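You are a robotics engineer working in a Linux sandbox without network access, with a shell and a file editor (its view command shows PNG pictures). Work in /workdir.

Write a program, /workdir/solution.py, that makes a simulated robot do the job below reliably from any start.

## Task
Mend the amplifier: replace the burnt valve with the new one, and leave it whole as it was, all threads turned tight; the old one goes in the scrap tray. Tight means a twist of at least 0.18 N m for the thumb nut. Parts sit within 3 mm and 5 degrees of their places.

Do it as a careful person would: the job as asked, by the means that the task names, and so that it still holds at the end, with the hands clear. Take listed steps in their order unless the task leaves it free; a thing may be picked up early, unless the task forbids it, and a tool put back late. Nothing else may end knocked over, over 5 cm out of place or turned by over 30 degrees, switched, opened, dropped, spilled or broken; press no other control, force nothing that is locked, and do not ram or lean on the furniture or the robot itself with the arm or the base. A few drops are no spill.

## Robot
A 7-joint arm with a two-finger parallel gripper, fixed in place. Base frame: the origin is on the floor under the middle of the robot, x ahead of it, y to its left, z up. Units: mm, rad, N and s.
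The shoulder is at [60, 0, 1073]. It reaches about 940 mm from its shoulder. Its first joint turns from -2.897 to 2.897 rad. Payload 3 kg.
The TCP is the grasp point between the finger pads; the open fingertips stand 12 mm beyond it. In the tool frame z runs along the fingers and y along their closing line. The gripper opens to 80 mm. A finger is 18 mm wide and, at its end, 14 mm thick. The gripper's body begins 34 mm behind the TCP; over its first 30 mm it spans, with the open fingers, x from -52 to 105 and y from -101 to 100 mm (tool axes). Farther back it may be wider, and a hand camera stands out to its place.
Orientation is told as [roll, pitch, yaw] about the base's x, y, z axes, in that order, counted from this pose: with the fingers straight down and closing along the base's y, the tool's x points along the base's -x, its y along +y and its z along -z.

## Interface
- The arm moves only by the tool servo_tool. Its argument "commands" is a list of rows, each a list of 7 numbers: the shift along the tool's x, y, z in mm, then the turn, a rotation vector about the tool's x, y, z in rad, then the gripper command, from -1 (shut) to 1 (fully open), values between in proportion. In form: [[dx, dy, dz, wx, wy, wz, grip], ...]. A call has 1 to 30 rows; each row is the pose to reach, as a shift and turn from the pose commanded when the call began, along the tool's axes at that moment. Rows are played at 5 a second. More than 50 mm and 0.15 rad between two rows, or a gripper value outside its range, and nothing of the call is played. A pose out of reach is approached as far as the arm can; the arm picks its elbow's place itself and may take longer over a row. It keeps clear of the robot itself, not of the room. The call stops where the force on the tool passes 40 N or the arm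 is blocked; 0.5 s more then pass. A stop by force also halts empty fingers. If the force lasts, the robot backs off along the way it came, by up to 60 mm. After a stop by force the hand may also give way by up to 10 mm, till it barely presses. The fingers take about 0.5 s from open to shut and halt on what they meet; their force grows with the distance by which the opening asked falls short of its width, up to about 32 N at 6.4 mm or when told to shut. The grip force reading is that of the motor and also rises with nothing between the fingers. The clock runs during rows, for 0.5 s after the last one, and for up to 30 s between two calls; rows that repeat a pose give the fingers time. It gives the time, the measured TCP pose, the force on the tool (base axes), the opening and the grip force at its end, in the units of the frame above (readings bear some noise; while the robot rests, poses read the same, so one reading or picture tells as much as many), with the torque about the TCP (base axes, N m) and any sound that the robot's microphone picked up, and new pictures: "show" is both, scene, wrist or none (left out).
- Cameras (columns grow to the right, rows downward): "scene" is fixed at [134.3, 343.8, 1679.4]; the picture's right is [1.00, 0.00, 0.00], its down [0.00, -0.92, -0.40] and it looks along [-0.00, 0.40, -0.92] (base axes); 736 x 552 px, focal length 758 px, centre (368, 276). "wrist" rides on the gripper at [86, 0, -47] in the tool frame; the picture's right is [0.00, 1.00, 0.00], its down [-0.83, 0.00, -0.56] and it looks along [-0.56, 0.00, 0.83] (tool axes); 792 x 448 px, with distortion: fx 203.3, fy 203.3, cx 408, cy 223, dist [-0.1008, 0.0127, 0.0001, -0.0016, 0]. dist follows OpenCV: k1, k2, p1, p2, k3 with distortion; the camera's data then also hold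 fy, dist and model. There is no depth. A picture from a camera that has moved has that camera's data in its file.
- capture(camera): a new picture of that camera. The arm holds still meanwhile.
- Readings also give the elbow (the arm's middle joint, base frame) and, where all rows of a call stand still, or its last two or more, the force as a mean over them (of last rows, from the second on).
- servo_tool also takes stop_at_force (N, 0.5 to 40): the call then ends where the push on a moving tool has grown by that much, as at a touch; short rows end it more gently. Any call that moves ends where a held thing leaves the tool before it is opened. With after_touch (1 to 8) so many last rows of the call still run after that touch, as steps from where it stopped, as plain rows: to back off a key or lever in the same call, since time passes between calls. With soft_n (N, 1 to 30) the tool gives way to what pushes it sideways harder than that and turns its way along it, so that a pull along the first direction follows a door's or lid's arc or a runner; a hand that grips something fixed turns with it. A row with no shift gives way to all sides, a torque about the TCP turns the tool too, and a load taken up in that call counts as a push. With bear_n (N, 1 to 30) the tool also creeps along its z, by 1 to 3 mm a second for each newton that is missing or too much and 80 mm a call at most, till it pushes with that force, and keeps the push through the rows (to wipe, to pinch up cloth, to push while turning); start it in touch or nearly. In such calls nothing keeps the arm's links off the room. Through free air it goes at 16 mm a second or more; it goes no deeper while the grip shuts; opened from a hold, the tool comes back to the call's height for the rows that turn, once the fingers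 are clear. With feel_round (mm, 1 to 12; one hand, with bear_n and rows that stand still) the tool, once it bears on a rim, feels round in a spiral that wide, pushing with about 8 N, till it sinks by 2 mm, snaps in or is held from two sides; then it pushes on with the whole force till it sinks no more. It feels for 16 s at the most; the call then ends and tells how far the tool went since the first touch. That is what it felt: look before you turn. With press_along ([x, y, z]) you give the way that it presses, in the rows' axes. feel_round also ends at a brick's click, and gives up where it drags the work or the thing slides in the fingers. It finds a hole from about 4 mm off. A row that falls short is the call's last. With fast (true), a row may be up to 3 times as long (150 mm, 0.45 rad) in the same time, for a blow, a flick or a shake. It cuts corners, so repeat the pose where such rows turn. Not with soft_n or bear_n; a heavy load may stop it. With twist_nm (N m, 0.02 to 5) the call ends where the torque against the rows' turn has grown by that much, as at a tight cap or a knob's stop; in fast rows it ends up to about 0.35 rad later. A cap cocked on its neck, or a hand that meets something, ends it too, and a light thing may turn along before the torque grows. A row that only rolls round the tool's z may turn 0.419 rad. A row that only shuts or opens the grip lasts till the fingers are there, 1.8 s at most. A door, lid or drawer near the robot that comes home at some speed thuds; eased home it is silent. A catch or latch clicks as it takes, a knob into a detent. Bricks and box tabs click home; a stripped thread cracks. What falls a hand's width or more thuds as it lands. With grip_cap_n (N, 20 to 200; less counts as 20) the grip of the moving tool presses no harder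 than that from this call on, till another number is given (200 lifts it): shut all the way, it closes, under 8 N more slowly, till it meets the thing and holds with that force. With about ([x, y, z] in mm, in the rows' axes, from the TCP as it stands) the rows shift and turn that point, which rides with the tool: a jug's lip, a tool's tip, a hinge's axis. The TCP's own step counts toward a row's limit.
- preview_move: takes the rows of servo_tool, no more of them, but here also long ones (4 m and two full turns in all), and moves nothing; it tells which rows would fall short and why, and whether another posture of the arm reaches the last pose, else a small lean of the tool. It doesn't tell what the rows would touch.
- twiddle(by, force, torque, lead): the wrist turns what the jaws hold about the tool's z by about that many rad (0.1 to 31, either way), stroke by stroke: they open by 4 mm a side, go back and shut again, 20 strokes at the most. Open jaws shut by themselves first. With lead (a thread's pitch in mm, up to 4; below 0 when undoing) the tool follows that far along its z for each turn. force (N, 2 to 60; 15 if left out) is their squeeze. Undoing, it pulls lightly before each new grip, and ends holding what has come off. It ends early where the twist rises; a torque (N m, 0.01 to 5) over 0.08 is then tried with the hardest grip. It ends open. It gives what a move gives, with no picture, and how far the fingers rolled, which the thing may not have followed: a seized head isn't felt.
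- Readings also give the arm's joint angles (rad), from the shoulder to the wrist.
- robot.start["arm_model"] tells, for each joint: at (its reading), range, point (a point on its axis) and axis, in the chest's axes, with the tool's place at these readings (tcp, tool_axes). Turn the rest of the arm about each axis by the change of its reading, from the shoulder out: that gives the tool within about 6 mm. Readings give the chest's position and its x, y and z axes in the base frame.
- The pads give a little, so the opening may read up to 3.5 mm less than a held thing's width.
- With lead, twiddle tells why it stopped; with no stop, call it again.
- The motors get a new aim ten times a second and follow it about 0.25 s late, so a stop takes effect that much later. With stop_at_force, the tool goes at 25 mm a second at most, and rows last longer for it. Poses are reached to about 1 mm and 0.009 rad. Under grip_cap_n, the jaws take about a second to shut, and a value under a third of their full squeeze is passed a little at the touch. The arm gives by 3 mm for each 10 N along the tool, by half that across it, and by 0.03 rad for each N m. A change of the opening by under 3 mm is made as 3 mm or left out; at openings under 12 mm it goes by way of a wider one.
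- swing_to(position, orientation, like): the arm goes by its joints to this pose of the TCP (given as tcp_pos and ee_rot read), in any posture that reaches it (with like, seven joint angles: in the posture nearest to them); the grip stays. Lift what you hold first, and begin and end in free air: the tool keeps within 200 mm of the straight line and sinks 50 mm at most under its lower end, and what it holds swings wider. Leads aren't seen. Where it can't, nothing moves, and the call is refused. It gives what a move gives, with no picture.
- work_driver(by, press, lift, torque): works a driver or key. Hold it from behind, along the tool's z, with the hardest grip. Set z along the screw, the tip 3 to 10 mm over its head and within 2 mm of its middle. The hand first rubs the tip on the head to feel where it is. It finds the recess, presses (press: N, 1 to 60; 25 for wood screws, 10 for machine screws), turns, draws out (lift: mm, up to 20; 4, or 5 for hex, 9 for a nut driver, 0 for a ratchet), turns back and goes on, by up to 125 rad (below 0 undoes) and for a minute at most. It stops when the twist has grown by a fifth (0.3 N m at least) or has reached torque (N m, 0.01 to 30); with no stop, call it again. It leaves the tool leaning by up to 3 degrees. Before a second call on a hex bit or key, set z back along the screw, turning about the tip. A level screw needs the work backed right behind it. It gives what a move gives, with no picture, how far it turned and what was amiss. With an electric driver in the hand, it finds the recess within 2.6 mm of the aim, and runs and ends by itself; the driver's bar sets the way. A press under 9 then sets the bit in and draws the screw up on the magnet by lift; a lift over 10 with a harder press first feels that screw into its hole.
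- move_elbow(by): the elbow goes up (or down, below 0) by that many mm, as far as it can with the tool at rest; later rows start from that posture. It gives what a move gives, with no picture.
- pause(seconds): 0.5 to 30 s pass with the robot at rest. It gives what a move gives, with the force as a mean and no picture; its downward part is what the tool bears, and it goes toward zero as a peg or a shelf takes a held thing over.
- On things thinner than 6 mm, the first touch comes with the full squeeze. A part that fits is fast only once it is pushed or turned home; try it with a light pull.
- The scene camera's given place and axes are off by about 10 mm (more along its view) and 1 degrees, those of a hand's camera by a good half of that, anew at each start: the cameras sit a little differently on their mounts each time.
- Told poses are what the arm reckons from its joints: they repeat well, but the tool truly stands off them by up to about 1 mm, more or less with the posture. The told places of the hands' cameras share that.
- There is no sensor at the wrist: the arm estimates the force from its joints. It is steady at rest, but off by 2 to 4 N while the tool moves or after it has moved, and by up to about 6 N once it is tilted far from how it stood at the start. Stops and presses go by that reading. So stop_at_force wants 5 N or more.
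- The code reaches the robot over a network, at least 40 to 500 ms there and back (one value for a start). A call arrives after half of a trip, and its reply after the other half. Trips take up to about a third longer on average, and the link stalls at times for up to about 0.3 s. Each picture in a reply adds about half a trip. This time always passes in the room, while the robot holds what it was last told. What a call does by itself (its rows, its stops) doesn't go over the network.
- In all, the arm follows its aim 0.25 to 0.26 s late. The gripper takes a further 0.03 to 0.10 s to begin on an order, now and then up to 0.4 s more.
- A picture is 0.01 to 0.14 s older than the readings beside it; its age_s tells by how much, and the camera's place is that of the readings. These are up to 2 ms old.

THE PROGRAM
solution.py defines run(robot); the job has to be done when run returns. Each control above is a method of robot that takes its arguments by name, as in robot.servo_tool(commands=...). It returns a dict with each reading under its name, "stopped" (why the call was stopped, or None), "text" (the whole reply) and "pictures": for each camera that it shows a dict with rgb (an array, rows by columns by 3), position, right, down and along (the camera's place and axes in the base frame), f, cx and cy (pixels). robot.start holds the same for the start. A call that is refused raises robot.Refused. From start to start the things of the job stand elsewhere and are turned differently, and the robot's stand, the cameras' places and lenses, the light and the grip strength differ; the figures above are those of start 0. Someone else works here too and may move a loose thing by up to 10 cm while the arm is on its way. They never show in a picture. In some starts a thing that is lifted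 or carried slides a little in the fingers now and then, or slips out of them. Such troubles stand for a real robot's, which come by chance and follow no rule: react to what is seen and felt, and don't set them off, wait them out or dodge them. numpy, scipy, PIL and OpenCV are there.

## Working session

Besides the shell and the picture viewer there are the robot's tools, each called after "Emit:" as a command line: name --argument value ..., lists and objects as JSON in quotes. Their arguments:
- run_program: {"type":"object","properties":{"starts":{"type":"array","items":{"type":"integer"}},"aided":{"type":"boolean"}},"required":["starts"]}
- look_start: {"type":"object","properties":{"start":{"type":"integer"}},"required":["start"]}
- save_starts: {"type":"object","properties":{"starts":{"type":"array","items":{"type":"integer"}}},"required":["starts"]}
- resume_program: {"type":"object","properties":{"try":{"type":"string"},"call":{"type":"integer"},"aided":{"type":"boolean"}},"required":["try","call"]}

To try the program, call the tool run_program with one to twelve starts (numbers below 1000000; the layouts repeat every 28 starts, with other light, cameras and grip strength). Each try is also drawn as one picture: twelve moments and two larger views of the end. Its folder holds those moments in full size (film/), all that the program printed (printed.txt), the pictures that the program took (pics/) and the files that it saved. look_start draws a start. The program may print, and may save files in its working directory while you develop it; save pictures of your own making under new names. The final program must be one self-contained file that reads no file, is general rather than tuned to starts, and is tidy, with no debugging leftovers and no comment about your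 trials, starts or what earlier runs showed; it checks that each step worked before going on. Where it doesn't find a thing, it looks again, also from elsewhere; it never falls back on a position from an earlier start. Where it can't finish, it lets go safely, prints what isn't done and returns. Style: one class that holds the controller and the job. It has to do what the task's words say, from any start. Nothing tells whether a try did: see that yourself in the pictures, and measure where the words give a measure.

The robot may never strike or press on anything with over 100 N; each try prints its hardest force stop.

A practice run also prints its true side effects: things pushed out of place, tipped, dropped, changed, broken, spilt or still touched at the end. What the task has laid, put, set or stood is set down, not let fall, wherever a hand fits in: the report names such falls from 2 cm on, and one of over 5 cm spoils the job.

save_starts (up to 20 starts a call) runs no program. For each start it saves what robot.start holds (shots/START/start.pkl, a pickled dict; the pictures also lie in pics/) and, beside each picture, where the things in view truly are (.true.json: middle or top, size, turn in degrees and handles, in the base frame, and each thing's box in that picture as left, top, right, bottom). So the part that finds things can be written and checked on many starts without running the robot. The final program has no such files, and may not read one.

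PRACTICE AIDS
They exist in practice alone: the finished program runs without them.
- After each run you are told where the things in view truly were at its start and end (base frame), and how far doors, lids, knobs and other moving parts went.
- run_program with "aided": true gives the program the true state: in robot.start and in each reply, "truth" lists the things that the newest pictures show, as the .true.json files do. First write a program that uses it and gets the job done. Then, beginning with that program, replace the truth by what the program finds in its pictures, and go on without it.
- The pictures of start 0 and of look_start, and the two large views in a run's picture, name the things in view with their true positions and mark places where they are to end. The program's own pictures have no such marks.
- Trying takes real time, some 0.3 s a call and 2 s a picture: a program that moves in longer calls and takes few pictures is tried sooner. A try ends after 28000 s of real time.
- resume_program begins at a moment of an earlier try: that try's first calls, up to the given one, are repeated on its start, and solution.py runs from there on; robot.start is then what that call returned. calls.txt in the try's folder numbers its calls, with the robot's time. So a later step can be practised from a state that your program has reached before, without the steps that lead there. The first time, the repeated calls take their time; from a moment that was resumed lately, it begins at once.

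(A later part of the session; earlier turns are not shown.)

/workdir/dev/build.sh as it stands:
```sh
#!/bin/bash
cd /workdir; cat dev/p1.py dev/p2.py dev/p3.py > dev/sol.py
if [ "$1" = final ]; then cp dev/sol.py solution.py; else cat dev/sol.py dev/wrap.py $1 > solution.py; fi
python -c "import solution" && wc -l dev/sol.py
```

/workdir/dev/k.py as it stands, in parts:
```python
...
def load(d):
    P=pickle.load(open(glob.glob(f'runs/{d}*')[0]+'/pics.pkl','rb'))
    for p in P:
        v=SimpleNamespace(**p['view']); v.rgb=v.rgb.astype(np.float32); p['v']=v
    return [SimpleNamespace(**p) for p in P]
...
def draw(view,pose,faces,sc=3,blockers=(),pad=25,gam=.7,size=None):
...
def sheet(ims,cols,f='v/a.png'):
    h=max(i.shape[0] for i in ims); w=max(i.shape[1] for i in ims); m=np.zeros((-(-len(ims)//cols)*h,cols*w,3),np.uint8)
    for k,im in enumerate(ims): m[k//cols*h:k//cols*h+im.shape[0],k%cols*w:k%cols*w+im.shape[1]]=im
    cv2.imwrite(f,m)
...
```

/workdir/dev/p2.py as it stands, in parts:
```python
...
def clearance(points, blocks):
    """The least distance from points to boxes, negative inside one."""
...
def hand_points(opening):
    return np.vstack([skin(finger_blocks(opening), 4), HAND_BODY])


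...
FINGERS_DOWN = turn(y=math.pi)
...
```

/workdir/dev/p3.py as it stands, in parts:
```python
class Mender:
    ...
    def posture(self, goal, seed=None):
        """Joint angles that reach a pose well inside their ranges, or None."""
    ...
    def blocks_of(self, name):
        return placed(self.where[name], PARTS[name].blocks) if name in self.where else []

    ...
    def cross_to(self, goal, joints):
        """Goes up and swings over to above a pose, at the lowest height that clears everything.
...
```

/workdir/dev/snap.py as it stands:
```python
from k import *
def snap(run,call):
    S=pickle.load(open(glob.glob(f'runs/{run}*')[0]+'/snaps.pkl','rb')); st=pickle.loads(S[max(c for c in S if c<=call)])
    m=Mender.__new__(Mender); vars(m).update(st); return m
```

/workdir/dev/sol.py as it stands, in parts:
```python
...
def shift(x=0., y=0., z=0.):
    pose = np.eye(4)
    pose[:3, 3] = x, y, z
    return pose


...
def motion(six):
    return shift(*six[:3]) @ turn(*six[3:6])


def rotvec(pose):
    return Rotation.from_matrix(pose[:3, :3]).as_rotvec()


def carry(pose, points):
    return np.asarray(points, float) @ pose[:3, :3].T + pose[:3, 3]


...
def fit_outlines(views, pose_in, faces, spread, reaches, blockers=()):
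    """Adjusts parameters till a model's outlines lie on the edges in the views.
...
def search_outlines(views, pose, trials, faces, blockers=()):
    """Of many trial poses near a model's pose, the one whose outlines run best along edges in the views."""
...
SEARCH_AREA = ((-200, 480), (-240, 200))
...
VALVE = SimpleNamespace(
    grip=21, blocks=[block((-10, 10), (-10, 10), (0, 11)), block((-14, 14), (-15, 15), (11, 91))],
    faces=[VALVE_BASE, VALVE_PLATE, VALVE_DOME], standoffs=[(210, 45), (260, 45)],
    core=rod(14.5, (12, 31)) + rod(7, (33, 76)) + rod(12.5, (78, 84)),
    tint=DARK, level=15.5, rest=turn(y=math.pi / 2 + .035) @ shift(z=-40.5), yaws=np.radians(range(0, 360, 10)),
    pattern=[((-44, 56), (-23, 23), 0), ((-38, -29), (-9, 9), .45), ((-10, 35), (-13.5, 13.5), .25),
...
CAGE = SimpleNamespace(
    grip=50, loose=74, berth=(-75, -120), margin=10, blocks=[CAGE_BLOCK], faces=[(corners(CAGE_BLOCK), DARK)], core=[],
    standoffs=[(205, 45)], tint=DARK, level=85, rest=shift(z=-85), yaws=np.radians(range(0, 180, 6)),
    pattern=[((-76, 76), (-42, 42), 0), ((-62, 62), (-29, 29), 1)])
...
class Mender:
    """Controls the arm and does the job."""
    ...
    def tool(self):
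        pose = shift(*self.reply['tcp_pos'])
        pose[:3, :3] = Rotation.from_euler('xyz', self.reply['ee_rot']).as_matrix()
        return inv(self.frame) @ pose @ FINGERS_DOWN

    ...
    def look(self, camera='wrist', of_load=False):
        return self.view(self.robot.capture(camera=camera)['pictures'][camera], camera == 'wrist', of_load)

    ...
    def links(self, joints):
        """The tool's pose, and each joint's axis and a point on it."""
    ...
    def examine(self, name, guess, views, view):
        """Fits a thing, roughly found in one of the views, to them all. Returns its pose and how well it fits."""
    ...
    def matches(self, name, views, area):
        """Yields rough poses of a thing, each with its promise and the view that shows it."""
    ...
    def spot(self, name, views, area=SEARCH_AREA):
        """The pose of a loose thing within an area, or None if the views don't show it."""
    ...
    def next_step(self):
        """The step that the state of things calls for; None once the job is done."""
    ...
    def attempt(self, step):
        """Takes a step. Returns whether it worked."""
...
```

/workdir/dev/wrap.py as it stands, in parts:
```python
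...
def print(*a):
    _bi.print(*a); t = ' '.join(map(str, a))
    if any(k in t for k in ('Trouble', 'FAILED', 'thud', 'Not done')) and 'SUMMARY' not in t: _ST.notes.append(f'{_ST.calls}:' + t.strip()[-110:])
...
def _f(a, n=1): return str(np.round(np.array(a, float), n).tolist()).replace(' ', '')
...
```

```bash
cd /workdir && grep -n "take_valve" runs/085_start131/printed.txt | head -3; sed -n '/> take_valve/,$p' runs/085_start131/printed.txt | cut -c1-200 | head -50; cat dev/p1.py | sed -n 1,257p
```

```text
51:116 t384 > take_valve []
71:147 t450 > take_valve []
91:181 t522 > take_valve []
116 t384 > take_valve []
116 t384 > locate ['new valve']
   121 spot new valve [324.3,-66.5,16.8] 
   121 spot cage [-110.1,-155.5,-0.2] 
   121 spot tray [254.9,47.2,0.3] 
   121 spot holder [286.9,-102.7,-0.4] 
   121 spot new valve [324.3,-66.5,16.7] 
   121 spot nut [160.7,-125.0,16.1] 
121 t392 > take_cage []
121 t392 > locate ['cage']
   125 spot cage [-136.0,-123.9,-0.2] 
   129 spot cage [-135.8,-124.0,-0.5] 
   133 confirm cage share 0.95 
   137 feel False at [-136.1,-123.4,76.4] goal [-136.0,-123.8,76.5] F [0.1, 1.4, -0.3]
   138 shut_on w 54.0 F 19.0
   139 measure_load cage share 0.91 moved [0.5,0.0,-0.7] [0.0,-0.2,0.0] w 54.0 
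141 t438 > park []
   143 feel False at [-135.2,-124.1,88.2] goal [-135.0,-124.2,88.2] F [-0.2, 1.7, -2.6]
   145 feel True at [-135.1,-123.9,76.3] goal [-135.0,-124.2,64.2] F [1.0, -0.9, 0.4]
   146 let_go tool [-135.1,-123.9,76.3]
147 t450 > take_valve []
147 t450 > locate ['new valve']
   153 spot new valve [324.5,-66.5,16.8] 
   153 spot cage [-110.8,-156.1,-0.2] 
   153 spot tray [254.9,47.0,0.3] 
   153 spot holder [287.0,-102.7,-0.3] 
   153 spot new valve [324.5,-66.4,16.8] 
   153 spot nut [159.6,-125.3,3.6] 
153 t459 > take_cage []
153 t459 > locate ['cage']
   157 spot cage [-135.4,-124.0,-0.4] 
   161 spot cage [-135.3,-124.0,-0.5] 
   165 confirm cage share 0.94 
   167 feel False at [-136.3,-124.5,76.6] goal [-135.6,-123.9,76.3] F [0.5, 1.4, 0.0]
   172 shut_on w 54.0 F 18.2
   173 measure_load cage share 0.87 moved [0.4,0.0,-0.9] [0.0,-0.2,0.0] w 54.0 
175 t510 > park []
   177 feel False at [-134.9,-124.3,89.3] goal [-135.0,-124.1,88.5] F [-0.5, 1.2, -0.8]
   179 feel True at [-135.4,-124.2,76.9] goal [-135.0,-124.1,64.5] F [-1.0, -0.6, 0.8]
   180 let_go tool [-135.4,-124.2,76.9]
181 t522 > take_valve []
181 t522 > locate ['new valve']
   187 spot new valve [324.1,-66.3,16.8] 
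   187 spot cage [-111.3,-156.4,-0.2] 
   187 spot tray [254.9,47.5,0.3] 
   187 spot holder [286.9,-102.5,-0.3] 
   187 spot new valve [324.2,-66.2,16.7] 
   187 spot nut [159.6,-125.0,3.6] 
187 t531 > take_cage []
187 t531 > locate ['cage']
"""Replaces the amplifier's burnt valve.

Units are mm, rad and N. Poses are 4 x 4 matrices. Once the amplifier is found, all work is done in
its frame: the origin is on the bench under the stud, x to the right, y to the back and z up.
"""
import itertools
import math
from types import SimpleNamespace

import cv2
import numpy as np
from numpy.linalg import inv, norm
from scipy.ndimage import uniform_filter1d
from scipy.spatial.transform import Rotation

DARK, YELLOW, RED, WOOD, BEIGE = (-1 / 3, -1 / 3, -1 / 3), (.5, .5, -1), (1, -.5, -.5), (1, 0, -1), (.5, .5, -.7)


def shift(x=0., y=0., z=0.):
    pose = np.eye(4)
    pose[:3, 3] = x, y, z
    return pose


def turn(x=0., y=0., z=0.):
    pose = np.eye(4)
    pose[:3, :3] = cv2.Rodrigues(np.array([x, y, z], float))[0]
    return pose


def motion(six):
    return shift(*six[:3]) @ turn(*six[3:6])


def rotvec(pose):
    return Rotation.from_matrix(pose[:3, :3]).as_rotvec()


def carry(pose, points):
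    return np.asarray(points, float) @ pose[:3, :3].T + pose[:3, 3]


def block(x, y, z, pose=np.eye(4)):
    """A box with the given extents along the axes of a pose."""
    low, high = np.sort(np.array([x, y, z], float)).T
    return SimpleNamespace(pose=pose @ shift(*(low + high) / 2), half=(high - low) / 2)


def placed(pose, blocks):
    return [SimpleNamespace(pose=pose @ b.pose, half=b.half) for b in blocks]


def corners(box):
    return carry(box.pose, box.half * list(itertools.product((-1, 1), repeat=3)))


def lathe(*profile):
    """The vertices of a round solid, from (radius, height) pairs."""
    angle = np.linspace(0, 2 * math.pi, 48, endpoint=False)
    return np.vstack([np.c_[r * np.cos(angle), r * np.sin(angle), np.full(48, z)] for r, z in profile])


def hidden(points, blocks, margin):
    """Which points, given in a camera's frame, lie behind one of the boxes."""
    covered = np.zeros(len(points), bool)
    for box in blocks:
        back = inv(box.pose)
        eye = back[:3, 3]
        ray = carry(back, points) - eye + 1e-9
        near, far = (-box.half - margin - eye) / ray, (box.half + margin - eye) / ray
        enter, leave = np.minimum(near, far).max(1), np.maximum(near, far).min(1)
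        covered |= (enter < leave) & (leave > 0) & (enter < 1 - 4 * (margin + 1) / norm(ray, axis=1))
    return covered


def project(view, points):
    """The pixels of points given in the camera's frame."""
    k1, k2, p1, p2, k3 = view.dist
    x, y = (points[:, :2] / np.maximum(points[:, 2:], 1)).T
    r = x * x + y * y
    gain = 1 + r * (k1 + r * (k2 + r * k3))
    bent = np.c_[x * gain + 2 * p1 * x * y + p2 * (r + 2 * x * x), y * gain + p1 * (r + 2 * y * y) + 2 * p2 * x * y]
    return bent * view.focal + view.centre


def in_frame(view, pixels):
    return ((pixels > 2) & (pixels < np.array(view.rgb.shape[1::-1]) - 3)).all(-1)


def colours(view, pixels):
    """The colours at an array (rows, columns, 2) of pixel positions."""
    return cv2.remap(view.rgb, pixels.astype(np.float32), None, cv2.INTER_LINEAR, borderMode=cv2.BORDER_REPLICATE)


def outline(view, pose, solid, blockers):
    """Points along the silhouette of a convex solid, their pixels, outward normals and whether they are in sight."""
    seen = carry(pose, solid)
    flat = seen[:, :2] / np.maximum(seen[:, 2:], 1) * view.focal
    ring = cv2.convexHull(flat.astype(np.float32), returnPoints=False).ravel()
    ring = np.r_[ring, ring[0]]
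    run = np.r_[0, np.cumsum(norm(np.diff(project(view, seen[ring]).clip(-500, 1500), axis=0), axis=1))]
    stations = np.linspace(0, run[-1], int(np.clip(run[-1] / 2, 12, 300)), endpoint=False)
    points, ahead = (np.stack([np.interp(stations + step, run, axis) for axis in solid[ring].T], 1) for step in (0, .3))
    seen = carry(pose, points)
    pixels = project(view, seen)
    tangent = project(view, carry(pose, ahead)) - pixels
    free = in_frame(view, pixels) & (seen[:, 2] > 5) & ~hidden(seen, view.hand, 3)
    free &= ~hidden(seen, placed(pose, blockers), 1)
    return points, pixels, tangent[:, ::-1] * [1, -1] / (norm(tangent, axis=1, keepdims=True) + 1e-9), free


def find_edges(view, pixels, normals, tint, reach):
    """How far along each normal the nearest strong edge lies, and its contrast.

    The tint weighs red, green and blue so that the inside scores higher than the outside;
    without one, any change of colour counts.
    """
    steps = np.arange(-reach - 1.5, reach + 1.6, .5)
    profile = colours(view, pixels[:, None] + normals[:, None] * steps[:, None])
    profile = uniform_filter1d(profile, 3, axis=0, mode='wrap')
    drop = profile[:, :-4] + profile[:, 1:-3] - profile[:, 3:-1] - profile[:, 4:]
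    response = norm(drop, axis=2) / 3.5 if tint is None else drop @ np.array(tint) / 2
    level = uniform_filter1d(profile.max(2), 5, axis=1)[:, 2:-2] + 20 if tint == DARK else 1
    steps = steps[2:-2]
    peak = (response[:, 1:-1] >= response[:, :-2]) & (response[:, 1:-1] >= response[:, 2:])
    score = peak * np.sqrt((response / level)[:, 1:-1].clip(0)) * np.exp(-.5 * (steps[1:-1] / reach) ** 2)
    rows, best = np.arange(len(pixels)), score.argmax(1) + 1
    before, top, after = (response[rows, best + k] for k in (-1, 0, 1))
    offset = steps[best] + .25 * np.clip((after - before) / (2 * top - before - after + 1e-6), -1, 1)
    return offset, top * (score.max(1) > 0)


def fit_outlines(views, pose_in, faces, spread, reaches, blockers=()):
    """Adjusts parameters till a model's outlines lie on the edges in the views.

    pose_in(x, view) is the model's pose in the view's camera frame, faces are (solid, tint) pairs,
    spread is how far each parameter is expected from 0 and reaches are the search ranges in pixels.
    Returns the parameters and the share of the visible outline that lies on an edge.
    """
    spread = np.array(spread, float)
    x = np.zeros(len(spread))
    for reach in reaches:
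        marks = []
        for view in views:
            pose = pose_in(x, view)
            for solid, tint in faces:
                points, pixels, normals, free = outline(view, pose, solid, blockers)
                offset, contrast = find_edges(view, pixels, normals, tint, reach)
                goal = (pixels * normals).sum(1) + offset
                marks.append((view, points[free], normals[free], goal[free], ((contrast[free] - 3) / 12).clip(0, 1)))
        weight = np.concatenate([mark[4] for mark in marks])
        if weight.sum() < 8:
            return x, 0.

        def misses(trial):
            poses = {id(view): pose_in(trial, view) for view in views}
            return np.concatenate([(project(view, carry(poses[id(view)], points)) * normals).sum(1) - goal
                                   for view, points, normals, goal, _ in marks])

        for _ in range(4):
            miss = misses(x)
            slope = np.stack([(misses(x + step) - miss) * 100 for step in np.diag(spread) / 100], 1)
            trust = weight / (1 + (miss / (reach / 4)) ** 2)
            x = x - spread * np.linalg.solve((slope.T * trust) @ slope + np.eye(len(x)),
                                             slope.T @ (trust * miss) + x / spread)
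    return x, float(np.mean((abs(miss) < 1) & (weight > .2)))


def search_outlines(views, pose, trials, faces, blockers=()):
    """Of many trial poses near a model's pose, the one whose outlines run best along edges in the views."""
    support = np.zeros(len(trials))
    for view, (solid, tint) in itertools.product(views, faces):
        points, _, normals, free = outline(view, view.eye @ pose, solid, blockers)
        if free.sum() > 3:
            some = np.flatnonzero(free)[::math.ceil(free.sum() / 40)]
            seen = (view.eye @ trials @ np.c_[points[some], np.ones(len(some))].T)[:, :3].transpose(0, 2, 1)
            pixels = project(view, seen.reshape(-1, 3)).reshape(len(trials), -1, 2)
            across = normals[some] * max(1.3, 1.2 * view.focal[0] / norm(seen.mean((0, 1))))
            drop = np.log((colours(view, pixels - across) + 15) / (colours(view, pixels + across) + 15))
            support += np.tanh((norm(drop, axis=2) / 1.7 if tint is None else drop @ np.array(tint)) / .3).mean(1)
    return trials[support.argmax()]


def jiggles(pivot, step=2., turn_step=.05):
    """A grid of small motions in the x-y plane of a pose, turning about its origin."""
    shifts = np.array([shift(x * step, y * step) for x in range(-5, 6) for y in range(-5, 6)])
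    turns = np.array([turn(z=k * turn_step) for k in range(-7, 8)])
    return pivot @ (shifts[:, None] @ turns).reshape(-1, 4, 4) @ inv(pivot)


def ground_plan(view, height, area, cell):
    """The picture laid on a level plane, the plane's points, and which of them the camera sees."""
    x, y = np.meshgrid(np.arange(*area[0], cell), np.arange(*area[1], cell))
    points = np.stack([x, y, np.full(x.shape, height)], -1)
    seen = carry(view.eye, points.reshape(-1, 3))
    pixels = project(view, seen)
    valid = in_frame(view, pixels) & (seen[:, 2] > 5) & ~hidden(seen, view.hand, 3)
    return colours(view, pixels.reshape(*x.shape, 2)), points, valid.reshape(x.shape)


def shade(rgb, tint):
    """One value per pixel: the darkness, or how strongly the tint's colour shows."""
    if tint == DARK:
        return -np.log(2 * rgb.max(-1) - rgb.min(-1) + 20)
    if tint == RED:
        return (rgb[..., 0] - 1.9 * rgb[..., 1]).clip(0) / (rgb.max(-1) + 25)
    return (np.minimum(rgb[..., 0], 1.3 * rgb[..., 1]) - 1.15 * rgb[..., 2]).clip(0) / (rgb.max(-1) + 25)


def slopes(image):
    return np.nan_to_num(np.stack(np.gradient(image), -1))


def match_plan(image, valid, patches, yaws, cell, noise):
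    """Scores a pattern of (x range, y range, value) patches at every cell of a plan, by its values and
    by the direction of its edges. Returns the best score and its yaw for each cell."""
    def correlate(a, b):
        return cv2.filter2D(a.astype(np.float32), -1, b.astype(np.float32), borderType=cv2.BORDER_CONSTANT)

    size = int(max(math.hypot(max(map(abs, x)), max(map(abs, y))) for x, y, _ in patches) / cell) + 1
    grid = np.mgrid[-size:size + 1, -size:size + 1] * cell
    edges = slopes(np.where(valid, image, np.nan))
    edges /= norm(edges, axis=2, keepdims=True) + noise / 3
    image = (image - np.median(image[valid])).clip(-noise) * valid
    scores = []
    for yaw in yaws:
        u, v = grid[1] * math.cos(yaw) + grid[0] * math.sin(yaw), grid[0] * math.cos(yaw) - grid[1] * math.sin(yaw)
        pattern = np.full(u.shape, np.nan)
        for (x0, x1), (y0, y1), value in patches:
            pattern[(u >= x0) & (u <= x1) & (v >= y0) & (v <= y1)] = value
        share, rim = np.isfinite(pattern) / np.isfinite(pattern).sum(), slopes(pattern)
        rim /= norm(rim, axis=2, keepdims=True) + .05
        pattern = np.nan_to_num((pattern - np.nanmean(pattern)) / np.nanstd(pattern))
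        variance = correlate(image ** 2, share) - correlate(image, share) ** 2
        values = correlate(image, share * pattern) / np.sqrt(variance.clip(0) + noise ** 2)
        directions = sum(correlate(edges[..., k], rim[..., k]) for k in (0, 1)) / norm(rim, axis=2).sum()
        scores.append(np.sqrt(values.clip(0) * directions.clip(0)) * valid)
    return np.max(scores, 0), np.asarray(yaws)[np.argmax(scores, 0)]


def peaks(score, count, least):
    """The cells of the highest separate maxima."""
    rows, columns = np.nonzero((score >= cv2.dilate(score, np.ones((15, 15), np.uint8))) & (score > least))
    return [(rows[k], columns[k]) for k in np.argsort(-score[rows, columns])[:count]]


def likeness(view, pose, solids, tint):
    """How well a model, painted as (convex solid, value) pairs in their order, matches a tint round it in a view."""
    hulls = [cv2.convexHull(project(view, carry(view.eye @ pose, solid)).astype(np.float32)) for solid, _ in solids]
    corner = np.vstack(hulls).min(0)[0].round() - 6
    columns, rows = (np.vstack(hulls).max(0)[0] - corner + 6).astype(int).clip(max=200)
    painted = np.zeros((rows, columns), np.uint8)
    for hull, (_, value) in zip(hulls, solids):
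        cv2.fillConvexPoly(painted, ((hull - corner) * 16).astype(np.int32), 255 * value, cv2.LINE_AA, 4)
    seen = shade(colours(view, np.stack(np.meshgrid(range(columns), range(rows)), -1) + corner), tint)
    seen = seen.clip(max=np.median(seen[painted > 200]) * .8)
    return np.mean((seen - seen.mean()) * (painted - painted.mean())) / (seen.std() * painted.std() + 1e-6)
```

```bash
cd /workdir && cat > /tmp/a.py <<'E'
import sys; sys.path.insert(0,'dev')
from k import *
P=load('085_start128')
ps=[p for p in P if 120<=p.call<=133]
for p in ps: print(p.call,p.stack[-4:],p.tool[:3,3])
ims=[cv2.resize((255*(p.v.rgb[...,::-1]/255)**.7).astype(np.uint8),None,fx=1,fy=1) for p in ps[:4]]
sheet(ims,2)
E
python /tmp/a.py; sed -n '120,131p' runs/085_start128/calls.txt | cut -c1-300; sed -n '49,53p' runs/085_start128/calls.txt | cut -c1-400
```

```text
121 ['look_at', 'look_round', '<genexpr>', 'look_from'] [ 82.56 -95.51 179.3 ]
123 ['look_at', 'look_round', '<genexpr>', 'look_from'] [ 38.16 -87.62 178.4 ]
127 ['attempt', 'take_valve', 'descend_on', 'confirm'] [  60.57 -120.91   66.5 ]
131 ['survey', 'look_round', '<genexpr>', 'look_from'] [ 20.25 -44.33 253.4 ]
133 ['survey', 'look_round', '<genexpr>', 'look_from'] [291.35 -44.04 253.  ]
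120 400.8 s swing_to
121 400.9 s capture
122 403.5 s swing_to
123 403.5 s capture
124 426.4 s servo_tool
125 428.7 s swing_to
126 429.6 s servo_tool
127 429.7 s capture
128 430.7 s servo_tool
129 433.4 s servo_tool
130 435.2 s swing_to
131 435.2 s capture
49 250.5 s servo_tool
50 255.3 s servo_tool
51 258.0 s swing_to
52 260.8 s servo_tool
53 260.8 s capture
```

View /workdir/v/a.png

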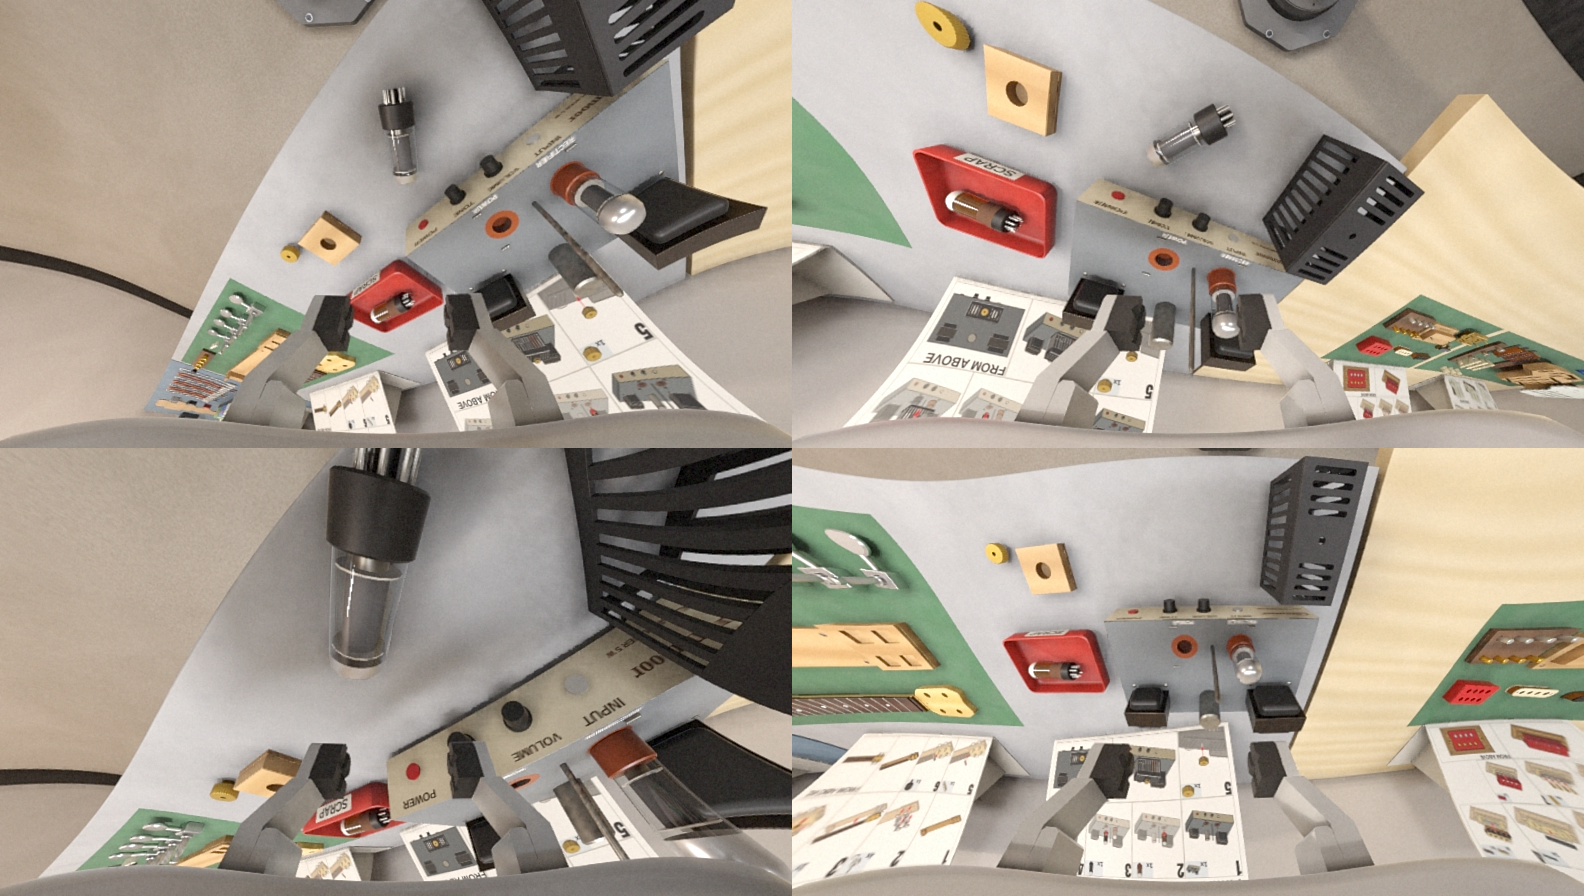

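```bash
cd /workdir && cat > /tmp/a.py <<'E'
import sys; sys.path.insert(0,'dev')
from snap import *
P=load('085_start128')
p=[p for p in P if p.call==127][0]
m=snap('085_start128',117)
m.where=dict(p.where); m.lost={'new valve'}
print(p.where['new valve'])
print(m.spot('new valve',[p.v]))
print(carry(p.frame,[[0,-210,0],[31,-158,0]]))
ims=[draw(p.v,p.v.eye@p.where['new valve'],VALVE.faces,size=600,pad=150)]
q=[p for p in P if p.call==51 or p.call==53]
sheet(ims,1)
E
python /tmp/a.py; ls runs/085_start128/film; ls runs/085_start128/pics | head -50
```

```text
[[  -0.02   -0.8     0.6    31.57]
 [  -0.03    0.6     0.8  -157.82]
 [  -1.      0.     -0.03   16.83]
 [   0.      0.      0.      1.  ]]
None
[[ 90.   445.93 740.1 ]
 [121.02 497.92 740.1 ]]
00_0s.png
01_20s.png
02_54s.png
03_224s.png
04_301s.png
05_394s.png
06_515s.png
07_654s.png
08_819s.png
09_1079s.png
10_1331s.png
11_1594s.png
000_scene.json
000_scene.png
000_wrist.json
000_wrist.png
001_scene.json
001_scene.png
002_wrist.json
002_wrist.png
005_wrist.json
005_wrist.png
008_wrist.json
008_wrist.png
010_wrist.json
010_wrist.png
013_wrist.json
013_wrist.png
015_wrist.json
015_wrist.png
018_wrist.json
018_wrist.png
020_wrist.json
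020_wrist.png
023_wrist.json
023_wrist.png
025_wrist.json
025_wrist.png
031_wrist.json
031_wrist.png
066_wrist.json
066_wrist.png
075_wrist.json
075_wrist.png
078_wrist.json
078_wrist.png
083_wrist.json
083_wrist.png
090_wrist.json
090_wrist.png
104_wrist.json
104_wrist.png
106_wrist.json
106_wrist.png
112_wrist.json
112_wrist.png
121_wrist.json
121_wrist.png
125_wrist.json
125_wrist.png
130_wrist.json
130_wrist.png
```

View /workdir/runs/085_start128/film.png

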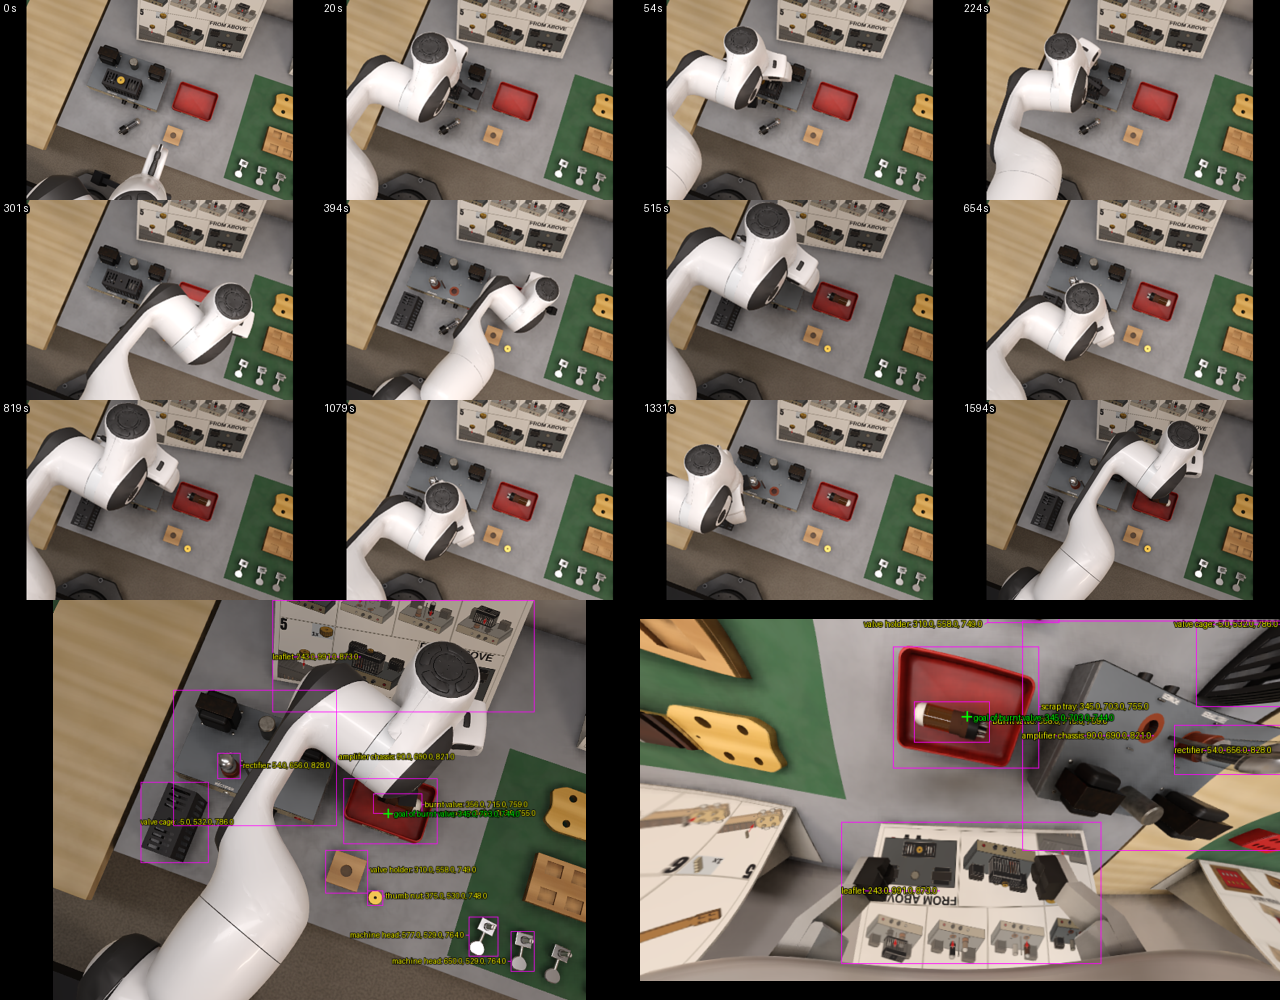

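View /workdir/v/a.png

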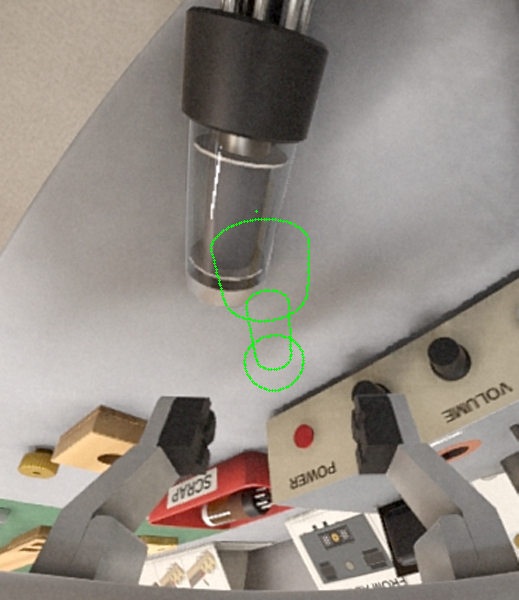

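```bash
cd /workdir && cat > /tmp/a.py <<'E'
import sys; sys.path.insert(0,'dev')
from snap import *
P=load('085_start128')
p=[p for p in P if p.call==127][0]
print(p.tool, inv(p.v.eye)[:3,3])
w=p.where['new valve']; rng=np.random.default_rng(0)
res=[]
for dz in (0,15,30):
  for da in (-30,-45,-60):
    pose=shift(z=dz)@w@shift(z=da)
    for size in (1,.5,.25):
        steps = rng.normal(0, np.multiply(size, (8, 8, 8, .12, .12, .01)), (3000, 6))
        pivot=shift(z=40)
        trials = pose @ pivot @ np.array([motion(step) for step in steps]) @ inv(pivot)
        pose = search_outlines([p.v], pose, trials, VALVE.faces)
    x,share=fit_outlines([p.v],lambda x,v:v.eye@pose@motion(x),VALVE.faces,[5,5,5,.1,.1,1e-6],(6,4,2),VALVE.core)
    pose=pose@motion(x); res.append((share,pose)); print(round(share,2),pose[:3,3],pose[:3,2])
pose=max(res,key=lambda r:r[0])[1]
sheet([draw(p.v,p.v.eye@pose,VALVE.faces,size=600,pad=150)],1)
E
python /tmp/a.py
```

```text
[[  -0.61   -0.79   -0.05   60.57]
 [  -0.78    0.6     0.18 -120.91]
 [  -0.11    0.15   -0.98   66.5 ]
 [   0.      0.      0.      1.  ]] [   9.28 -187.6    99.96]
0.49 [  -4.33 -192.79   13.24] [ 0.77  0.62 -0.17]
0.45 [  -7.91 -192.1     2.47] [ 0.81  0.59 -0.  ]
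0.49 [  -4.26 -192.55   12.56] [ 0.77  0.62 -0.16]
0.34 [  -6.02 -193.59   31.52] [ 0.74  0.59 -0.33]
0.36 [  -7.6  -195.41   28.95] [ 0.75  0.62 -0.21]
0.48 [  -4.32 -192.79   13.18] [ 0.77  0.62 -0.17]
0.18 [  18.73 -175.86   39.56] [0.49 0.82 0.29]
0.42 [  -7.95 -195.17   30.09] [ 0.76  0.62 -0.19]
0.37 [  -7.4  -197.65   16.53] [ 0.75  0.66 -0.  ]
```

View /workdir/v/a.png

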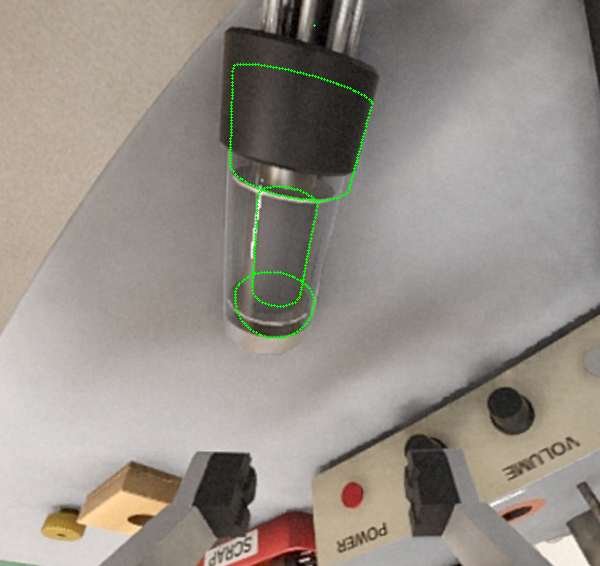

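```bash
cd /workdir && cat > /tmp/go.py <<'E'
def go(m):
    base=m.swing
    def swing(joints, goal=None):
        q=np.array(m.reply['joint angles']); print('SWING from',_f(q,2),'to',_f(joints,2))
        for p in np.linspace(q,joints,9): print('     plan',_f(m.links(p)[0][:3,3]), _f(m.links(p)[0][:3,2],2))
        try: base(joints,goal)
        finally: print('   ended',_f(m.reply['joint angles'],2),_f(m.tool[:3,3]),_f(m.tool[:3,2],2),m.reply['force'], m.reply['text'][:300])
    m.swing=swing
    step=m.next_step()
    print(step.__name__, _f(m.tool[:3,3]), m.reply['joint angles'])
    m.attempt(step); m.look('scene'); m.look()
E
python dev/resume2.py /tmp/go.py 085_start128:49 085_start128:117
```

```text
1682 dev/sol.py
085_start128:49 250.0
085_start128:117 395.0
```

Emit:
resume_program --try "085_start128" --call 49 --aided true

```text
start 128: the program ran to its end; ended at 251 s after 0 calls; force stops 0; side effects: va nut is still touched; picture: runs/086_start128/film.png
truly, at the start (base frame, mm): valve cage middle [90.0, 656.0, 844.0], turned 0.0 degrees; rectifier middle [54.0, 656.0, 828.0], turned 0.0 degrees; new valve middle [149.0, 535.0, 755.0], turned -15.0 degrees; thumb nut middle [90.0, 656.0, 898.0], turned 0.0 degrees; burnt valve middle [126.0, 656.0, 833.0], turned 0.0 degrees; scrap top [345.0, 703.0, 744.0], turned 0.0 degrees; valve holder middle [310.0, 558.0, 749.0], turned 0.0 degrees
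truly, at the end (base frame, mm): valve cage middle [90.0, 656.0, 844.0], turned 0.0 degrees; rectifier middle [54.0, 656.0, 828.0], turned 0.0 degrees; new valve middle [149.0, 535.0, 755.0], turned -15.0 degrees; thumb nut middle [91.0, 656.0, 930.0], turned 26.0 degrees; burnt valve middle [126.0, 656.0, 833.0], turned 0.0 degrees; scrap top [345.0, 703.0, 744.0], turned 0.0 degrees; amplifier chassis middle [90.0, 690.0, 821.0], turned 0.0 degrees; valve holder middle [310.0, 558.0, 749.0], turned 0.0 degrees; scrap tray middle [345.0, 703.0, 755.0], turned 0.0 degrees; leaflet middle [243.0, 991.0, 873.0], turned 9.0 degrees
RESUME 49 250.5
put_down [0.6,-0.1,200.0] [0.649, 0.801, 1.079, 1.726, -0.787, 1.108, -3.339]
49 t250 > park []
FAILED Traceback (most recent call last):
  File "solution.py", line 1811, in run
    try: go(m)
         ~~^^^
  File "solution.py", line 1802, in go
    m.attempt(step); m.look('scene'); m.look()
    ~~~~~~~~~^^^^^^
  File "solution.py", line 1657, in attempt
    step()
    ~~~~^^
  File "solution.py", line 1606, in put_down
    return self.lay_valve() if 'valve' in self.held else self.park()
                                                         ~~~~~~~~~^^
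  File "solution.py", line 1754, in w
    if after is None: _ST.snaps[_ST.calls] = _pk.dumps({k: v for k, v in vars(s).items() if k not in ('robot', 'tiles', 'pics', 'reply')})
                                             ~~~~~~~~~^^^^^^^^^^^^^^^^^^^^^^^^^^^^^^^^^^^^^^^^^^^^^^^^^^^^^^^^^^^^^^^^^^^^^^^^^^^^^^^^^^^^
AttributeError: Can't get local object 'go.<locals>.swing'

END calls 49 time 250.5
SUMMARY ["49:^^^^^^^^^^^^^^^^^^^^^^^^^^^^^^^^^^^^^^^^^^^^^^^^^^^\nAttributeError: Can't get local object 'go.<locals>.swing'"] False
```

```bash
cd /workdir && cat > /tmp/go.py <<'E'
_swing=Mender.swing
def swing(m, joints, goal=None):
    q=np.array(m.reply['joint angles']); print('SWING from',_f(q,2),'to',_f(joints,2))
    for p in np.linspace(q,joints,9): print('     plan',_f(m.links(p)[0][:3,3]), _f(m.links(p)[0][:3,2],2))
    try: _swing(m,joints,goal)
    finally: print('   ended',_f(m.reply['joint angles'],2),_f(m.tool[:3,3]),_f(m.tool[:3,2],2),m.reply['force'], m.reply['text'][:200])
Mender.swing=swing
def go(m):
    step=m.next_step()
    print(step.__name__, _f(m.tool[:3,3]), m.reply['joint angles'])
    m.attempt(step); m.look('scene'); m.look()
E
python dev/resume2.py /tmp/go.py 085_start128:49 085_start128:117
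```

```text
1682 dev/sol.py
085_start128:49 250.0
085_start128:117 395.0
```

Emit:
resume_program --try "085_start128" --call 49 --aided true

```text
start 128: the program ran to its end; ended at 275 s after 12 calls; force stops 0; side effects: none; picture: runs/087_start128/film.png
truly, at the start (base frame, mm): valve cage middle [90.0, 656.0, 844.0], turned 0.0 degrees; rectifier middle [54.0, 656.0, 828.0], turned 0.0 degrees; new valve middle [149.0, 535.0, 755.0], turned -15.0 degrees; thumb nut middle [90.0, 656.0, 898.0], turned 0.0 degrees; burnt valve middle [126.0, 656.0, 833.0], turned 0.0 degrees; scrap top [345.0, 703.0, 744.0], turned 0.0 degrees; valve holder middle [310.0, 558.0, 749.0], turned 0.0 degrees
truly, at the end (base frame, mm): valve cage middle [91.0, 656.0, 844.0], turned 0.0 degrees; rectifier middle [54.0, 656.0, 828.0], turned 0.0 degrees; new valve middle [149.0, 535.0, 755.0], turned -15.0 degrees; thumb nut middle [375.0, 531.0, 748.0], turned 82.0 degrees; burnt valve middle [126.0, 656.0, 833.0], turned 0.0 degrees; scrap top [345.0, 703.0, 744.0], turned 0.0 degrees; valve holder middle [310.0, 558.0, 749.0], turned 0.0 degrees; scrap tray middle [345.0, 703.0, 755.0], turned 0.0 degrees; machine head middle [577.0, 529.0, 764.0], turned -8.0 degrees; machine head middle [650.0, 529.0, 764.0], turned 5.0 degrees; amplifier chassis middle [90.0, 690.0, 821.0], turned 0.0 degrees; machine head middle [715.0, 529.0, 764.0], turned -4.0 degrees; machine head middle [788.0, 529.0, 764.0], turned 9.0 degrees
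RESUME 49 250.5
put_down [0.6,-0.1,200.0] [0.649, 0.801, 1.079, 1.726, -0.787, 1.108, -3.339]
49 t250 > park []
   MOVED thumb nut 0 [ 91. 656. 930.] -> 50 [ 90. 656. 942.] 26.0 0
SWING from [0.64,0.79,1.09,1.72,-0.77,1.13,-3.35] to [1.05,0.34,-0.02,1.93,0.01,0.87,1.03]
     plan [-0.3,-0.2,211.9] [0.0,0.0,-1.0]
     plan [23.1,-15.4,183.3] [0.01,-0.06,-1.0]
     plan [52.3,-30.6,163.6] [0.01,-0.11,-0.99]
     plan [86.2,-45.3,152.7] [0.01,-0.13,-0.99]
     plan [123.4,-59.8,150.3] [0.01,-0.14,-0.99]
     plan [162.8,-74.4,155.9] [0.0,-0.13,-0.99]
     plan [203.4,-89.6,168.7] [-0.0,-0.11,-0.99]
     plan [244.4,-106.2,187.8] [-0.0,-0.06,-1.0]
     plan [285.0,-125.0,212.0] [0.0,-0.0,-1.0]
   ended [1.01,0.34,0.03,1.94,-0.01,0.86,1.04] [285.0,-124.8,212.3] [0.0,0.0,-1.0] [-0.7, 0.6, 0.3] time: 263.2
tcp_pos: [375.0, 531.0, 952.4]
ee_rot: [0.004, -0.002, 0.004]
force: [-0.7, 0.6, 0.3]
moment: [0.0, 0.12, 0.12]
grip_width: 24.9
grasp_force: 40.8
joint angles: [1.009, 0.337, 0.028, 1.937
   55 feel False at [285.3,-124.8,28.6] goal [285.0,-125.0,29.0] F [-0.4, 0.5, -0.4]
   57 feel True at [285.3,-124.8,17.4] goal [285.0,-125.0,5.0] F [-0.3, -0.5, 1.4]
   58 let_go tool [285.3,-124.8,17.4]
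END calls 61 time 274.5
SUMMARY [] False
```

```bash
cd /workdir && cp dev/p3.py dev/old/p3_0320.py && cp dev/p2.py dev/old/p2_0320.py && cat > /tmp/a.py <<'E'
import sys; sys.path.insert(0,'dev')
from snap import *
P=load('085_start128')
a=[p for p in P if p.call==123][0]; b=[p for p in P if p.call==127][0]
m=snap('085_start128',117); m.where=dict(b.where)
q0=m.posture(a.tool); q1=m.posture(b.tool); print(q0,q1)
w=m.frame@a.tool
m.reply={'tcp_pos':w[:3,3],'ee_rot':Rotation.from_matrix((w@FINGERS_DOWN)[:3,:3]).as_euler('xyz'),'joint angles':q0,'grip_width':44}
def swing(joints,goal=None):
    pts=hand_points(44)
    for q in np.linspace(q0,joints,9):
        T=m.links(q)[0]; print(T[:3,3], 'lowest',carry(T,pts)[:,2].min(),'valve gap',clearance(carry(T,pts),m.blocks_of('new valve')))
m.swing=swing; m.move=lambda g,*a,**k: print('move',g[:3,3]); m.check_grip=lambda:None
m.cross_to(b.tool,q1)
E
python /tmp/a.py; grep -n "ee_rot\|def " dev/dry*.py | head -40
```

```text
[ 1.43  0.28  0.02  2.13 -0.01  0.74 -0.56] [ 1.44  0.43 -0.01  2.33  0.36  0.22  0.17]
[ 38.16 -87.62 178.4 ] lowest 166.32802171261685 valve gap 99.0
[ 38.55 -90.09 169.5 ] lowest 156.8439630200776 valve gap 99.0
[ 39.63 -92.98 160.94] lowest 147.60786478307236 valve gap 99.0
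[ 41.41 -96.31 152.73] lowest 138.6347821287067 valve gap 99.0
[  43.9  -100.12  144.85] lowest 129.94196082512647 valve gap 99.0
[  47.07 -104.45  137.28] lowest 121.54810750337211 valve gap 92.71382361810255
[  50.93 -109.33  130.04] lowest 113.47275824453938 valve gap 84.67120897200924
[  55.44 -114.81  123.11] lowest 105.73579220368384 valve gap 77.47298526897781
[  60.57 -120.91  116.5 ] lowest 98.35712535840284 valve gap 71.01503670187311
7:    def __init__(s,start): s.start=start; s.q=np.array(start['joint angles']); s.w=80.; s.worst=(99,''); s.calls=0
8:    def rep(s,stopped=None,text=''):
10:        return {'tcp_pos':T[:3,3].tolist(),'ee_rot':Rotation.from_matrix((T@FINGERS_DOWN)[:3,:3]).as_euler('xyz').tolist(),'joint angles':s.q.tolist(),'grip_width':s.w,'stopped':stopped,'text':text+' snap','force':[0,0,0],'moment':[0,0,.3*(s.w<30)],'time':0,'fingers rolled':40}
11:    def ik(s,goal,q):
18:    def check(s):
24:    def servo_tool(s,commands,**o):
31:    def swing_to(s,position,orientation,like):
34:    def twiddle(s,by,**o):
38:    def look(s,*a,**k): s.nlook=getattr(s,'nlook',0)+1; return SimpleNamespace(eye=np.eye(4))
39:    def refine(s,name,pose,*a,**k): return pose,1.
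40:    def spot(s,name,views,*a,**k): return s.where.get(name) if views else None
41:    def measure_load(s,*a,**k): return 1.
42:    def feel_height(s): pass
43:    def descend_on(s,name,*a): s.target=name; super().descend_on(name,*a)
44:    def take_cage(s):
51:    def tip_cage(s,*a):
53:    def pull_valve(s): s.target='burnt valve'; super().pull_valve()
54:    def feel(s,goal,*a,**k):
58:    def find_amplifier(s):
61:    def attempt(s,step):
63:    def let_go(s,o):
72:def layout(k,rng):
```

```bash
cd /workdir && cat > /tmp/b.py <<'E'
import sys; sys.path.insert(0,'dev')
from snap import *
P=load('085_start131')
ps=[p for p in P if 117<=p.call<=121]
m=snap('085_start131',116)
print(m.where['cage'])
views=[p.v for p in ps]
for g,pr,v in m.matches('cage',views,SEARCH_AREA):
    pose,fit=m.examine('cage',g,views,v); print(g[:3,3],round(pr,2),pose[:3,3],np.degrees(rotvec(pose)),round(fit,2),round(fit*pr,2))
pose,fit=m.examine('cage',m.where['cage'],views,views[0]); print('known',pose[:3,3],fit)
bad=m.spot('cage',views)
ims=[draw(v,v.eye@q,CAGE.faces,size=400,pad=60) for v in views for q in (m.where['cage'],bad)]
sheet(ims,4,'v/b.png')
for v in views: print(inv(v.eye)[:3,3])
E
python /tmp/b.py
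```

```text
[[   0.      1.      0.   -136.5 ]
 [  -1.      0.     -0.   -124.  ]
 [  -0.     -0.      1.     -0.64]
 [   0.      0.      0.      1.  ]]
[192. -16.   0.] 0.52 [199.26 -17.49  -0.08] [-0.    0.   90.23] 0.18 0.09
[154.  34.   0.] 0.41 [155.96  37.16   0.05] [  0.    -0.   148.38] 0.13 0.05
[94. 64.  0.] 0.37 [90.62 75.24  0.05] [  0.     0.   170.51] 0.24 0.09
[-124. -152.    0.] 0.59 [-110.08 -155.52   -0.2 ] [ 0.   -0.    5.08] 0.56 0.33
[  38. -148.    0.] 0.49 [  52.18 -148.51   -0.14] [-0.   -0.   91.51] 0.19 0.09
[ 110. -208.    0.] 0.49 [  88.28 -212.8     0.21] [-0.    0.    2.09] 0.15 0.07
known [-141.99 -124.22   -0.53] 1.0
[ 321.17 -140.91  223.21]
[ 366.67 -133.15  223.31]
```

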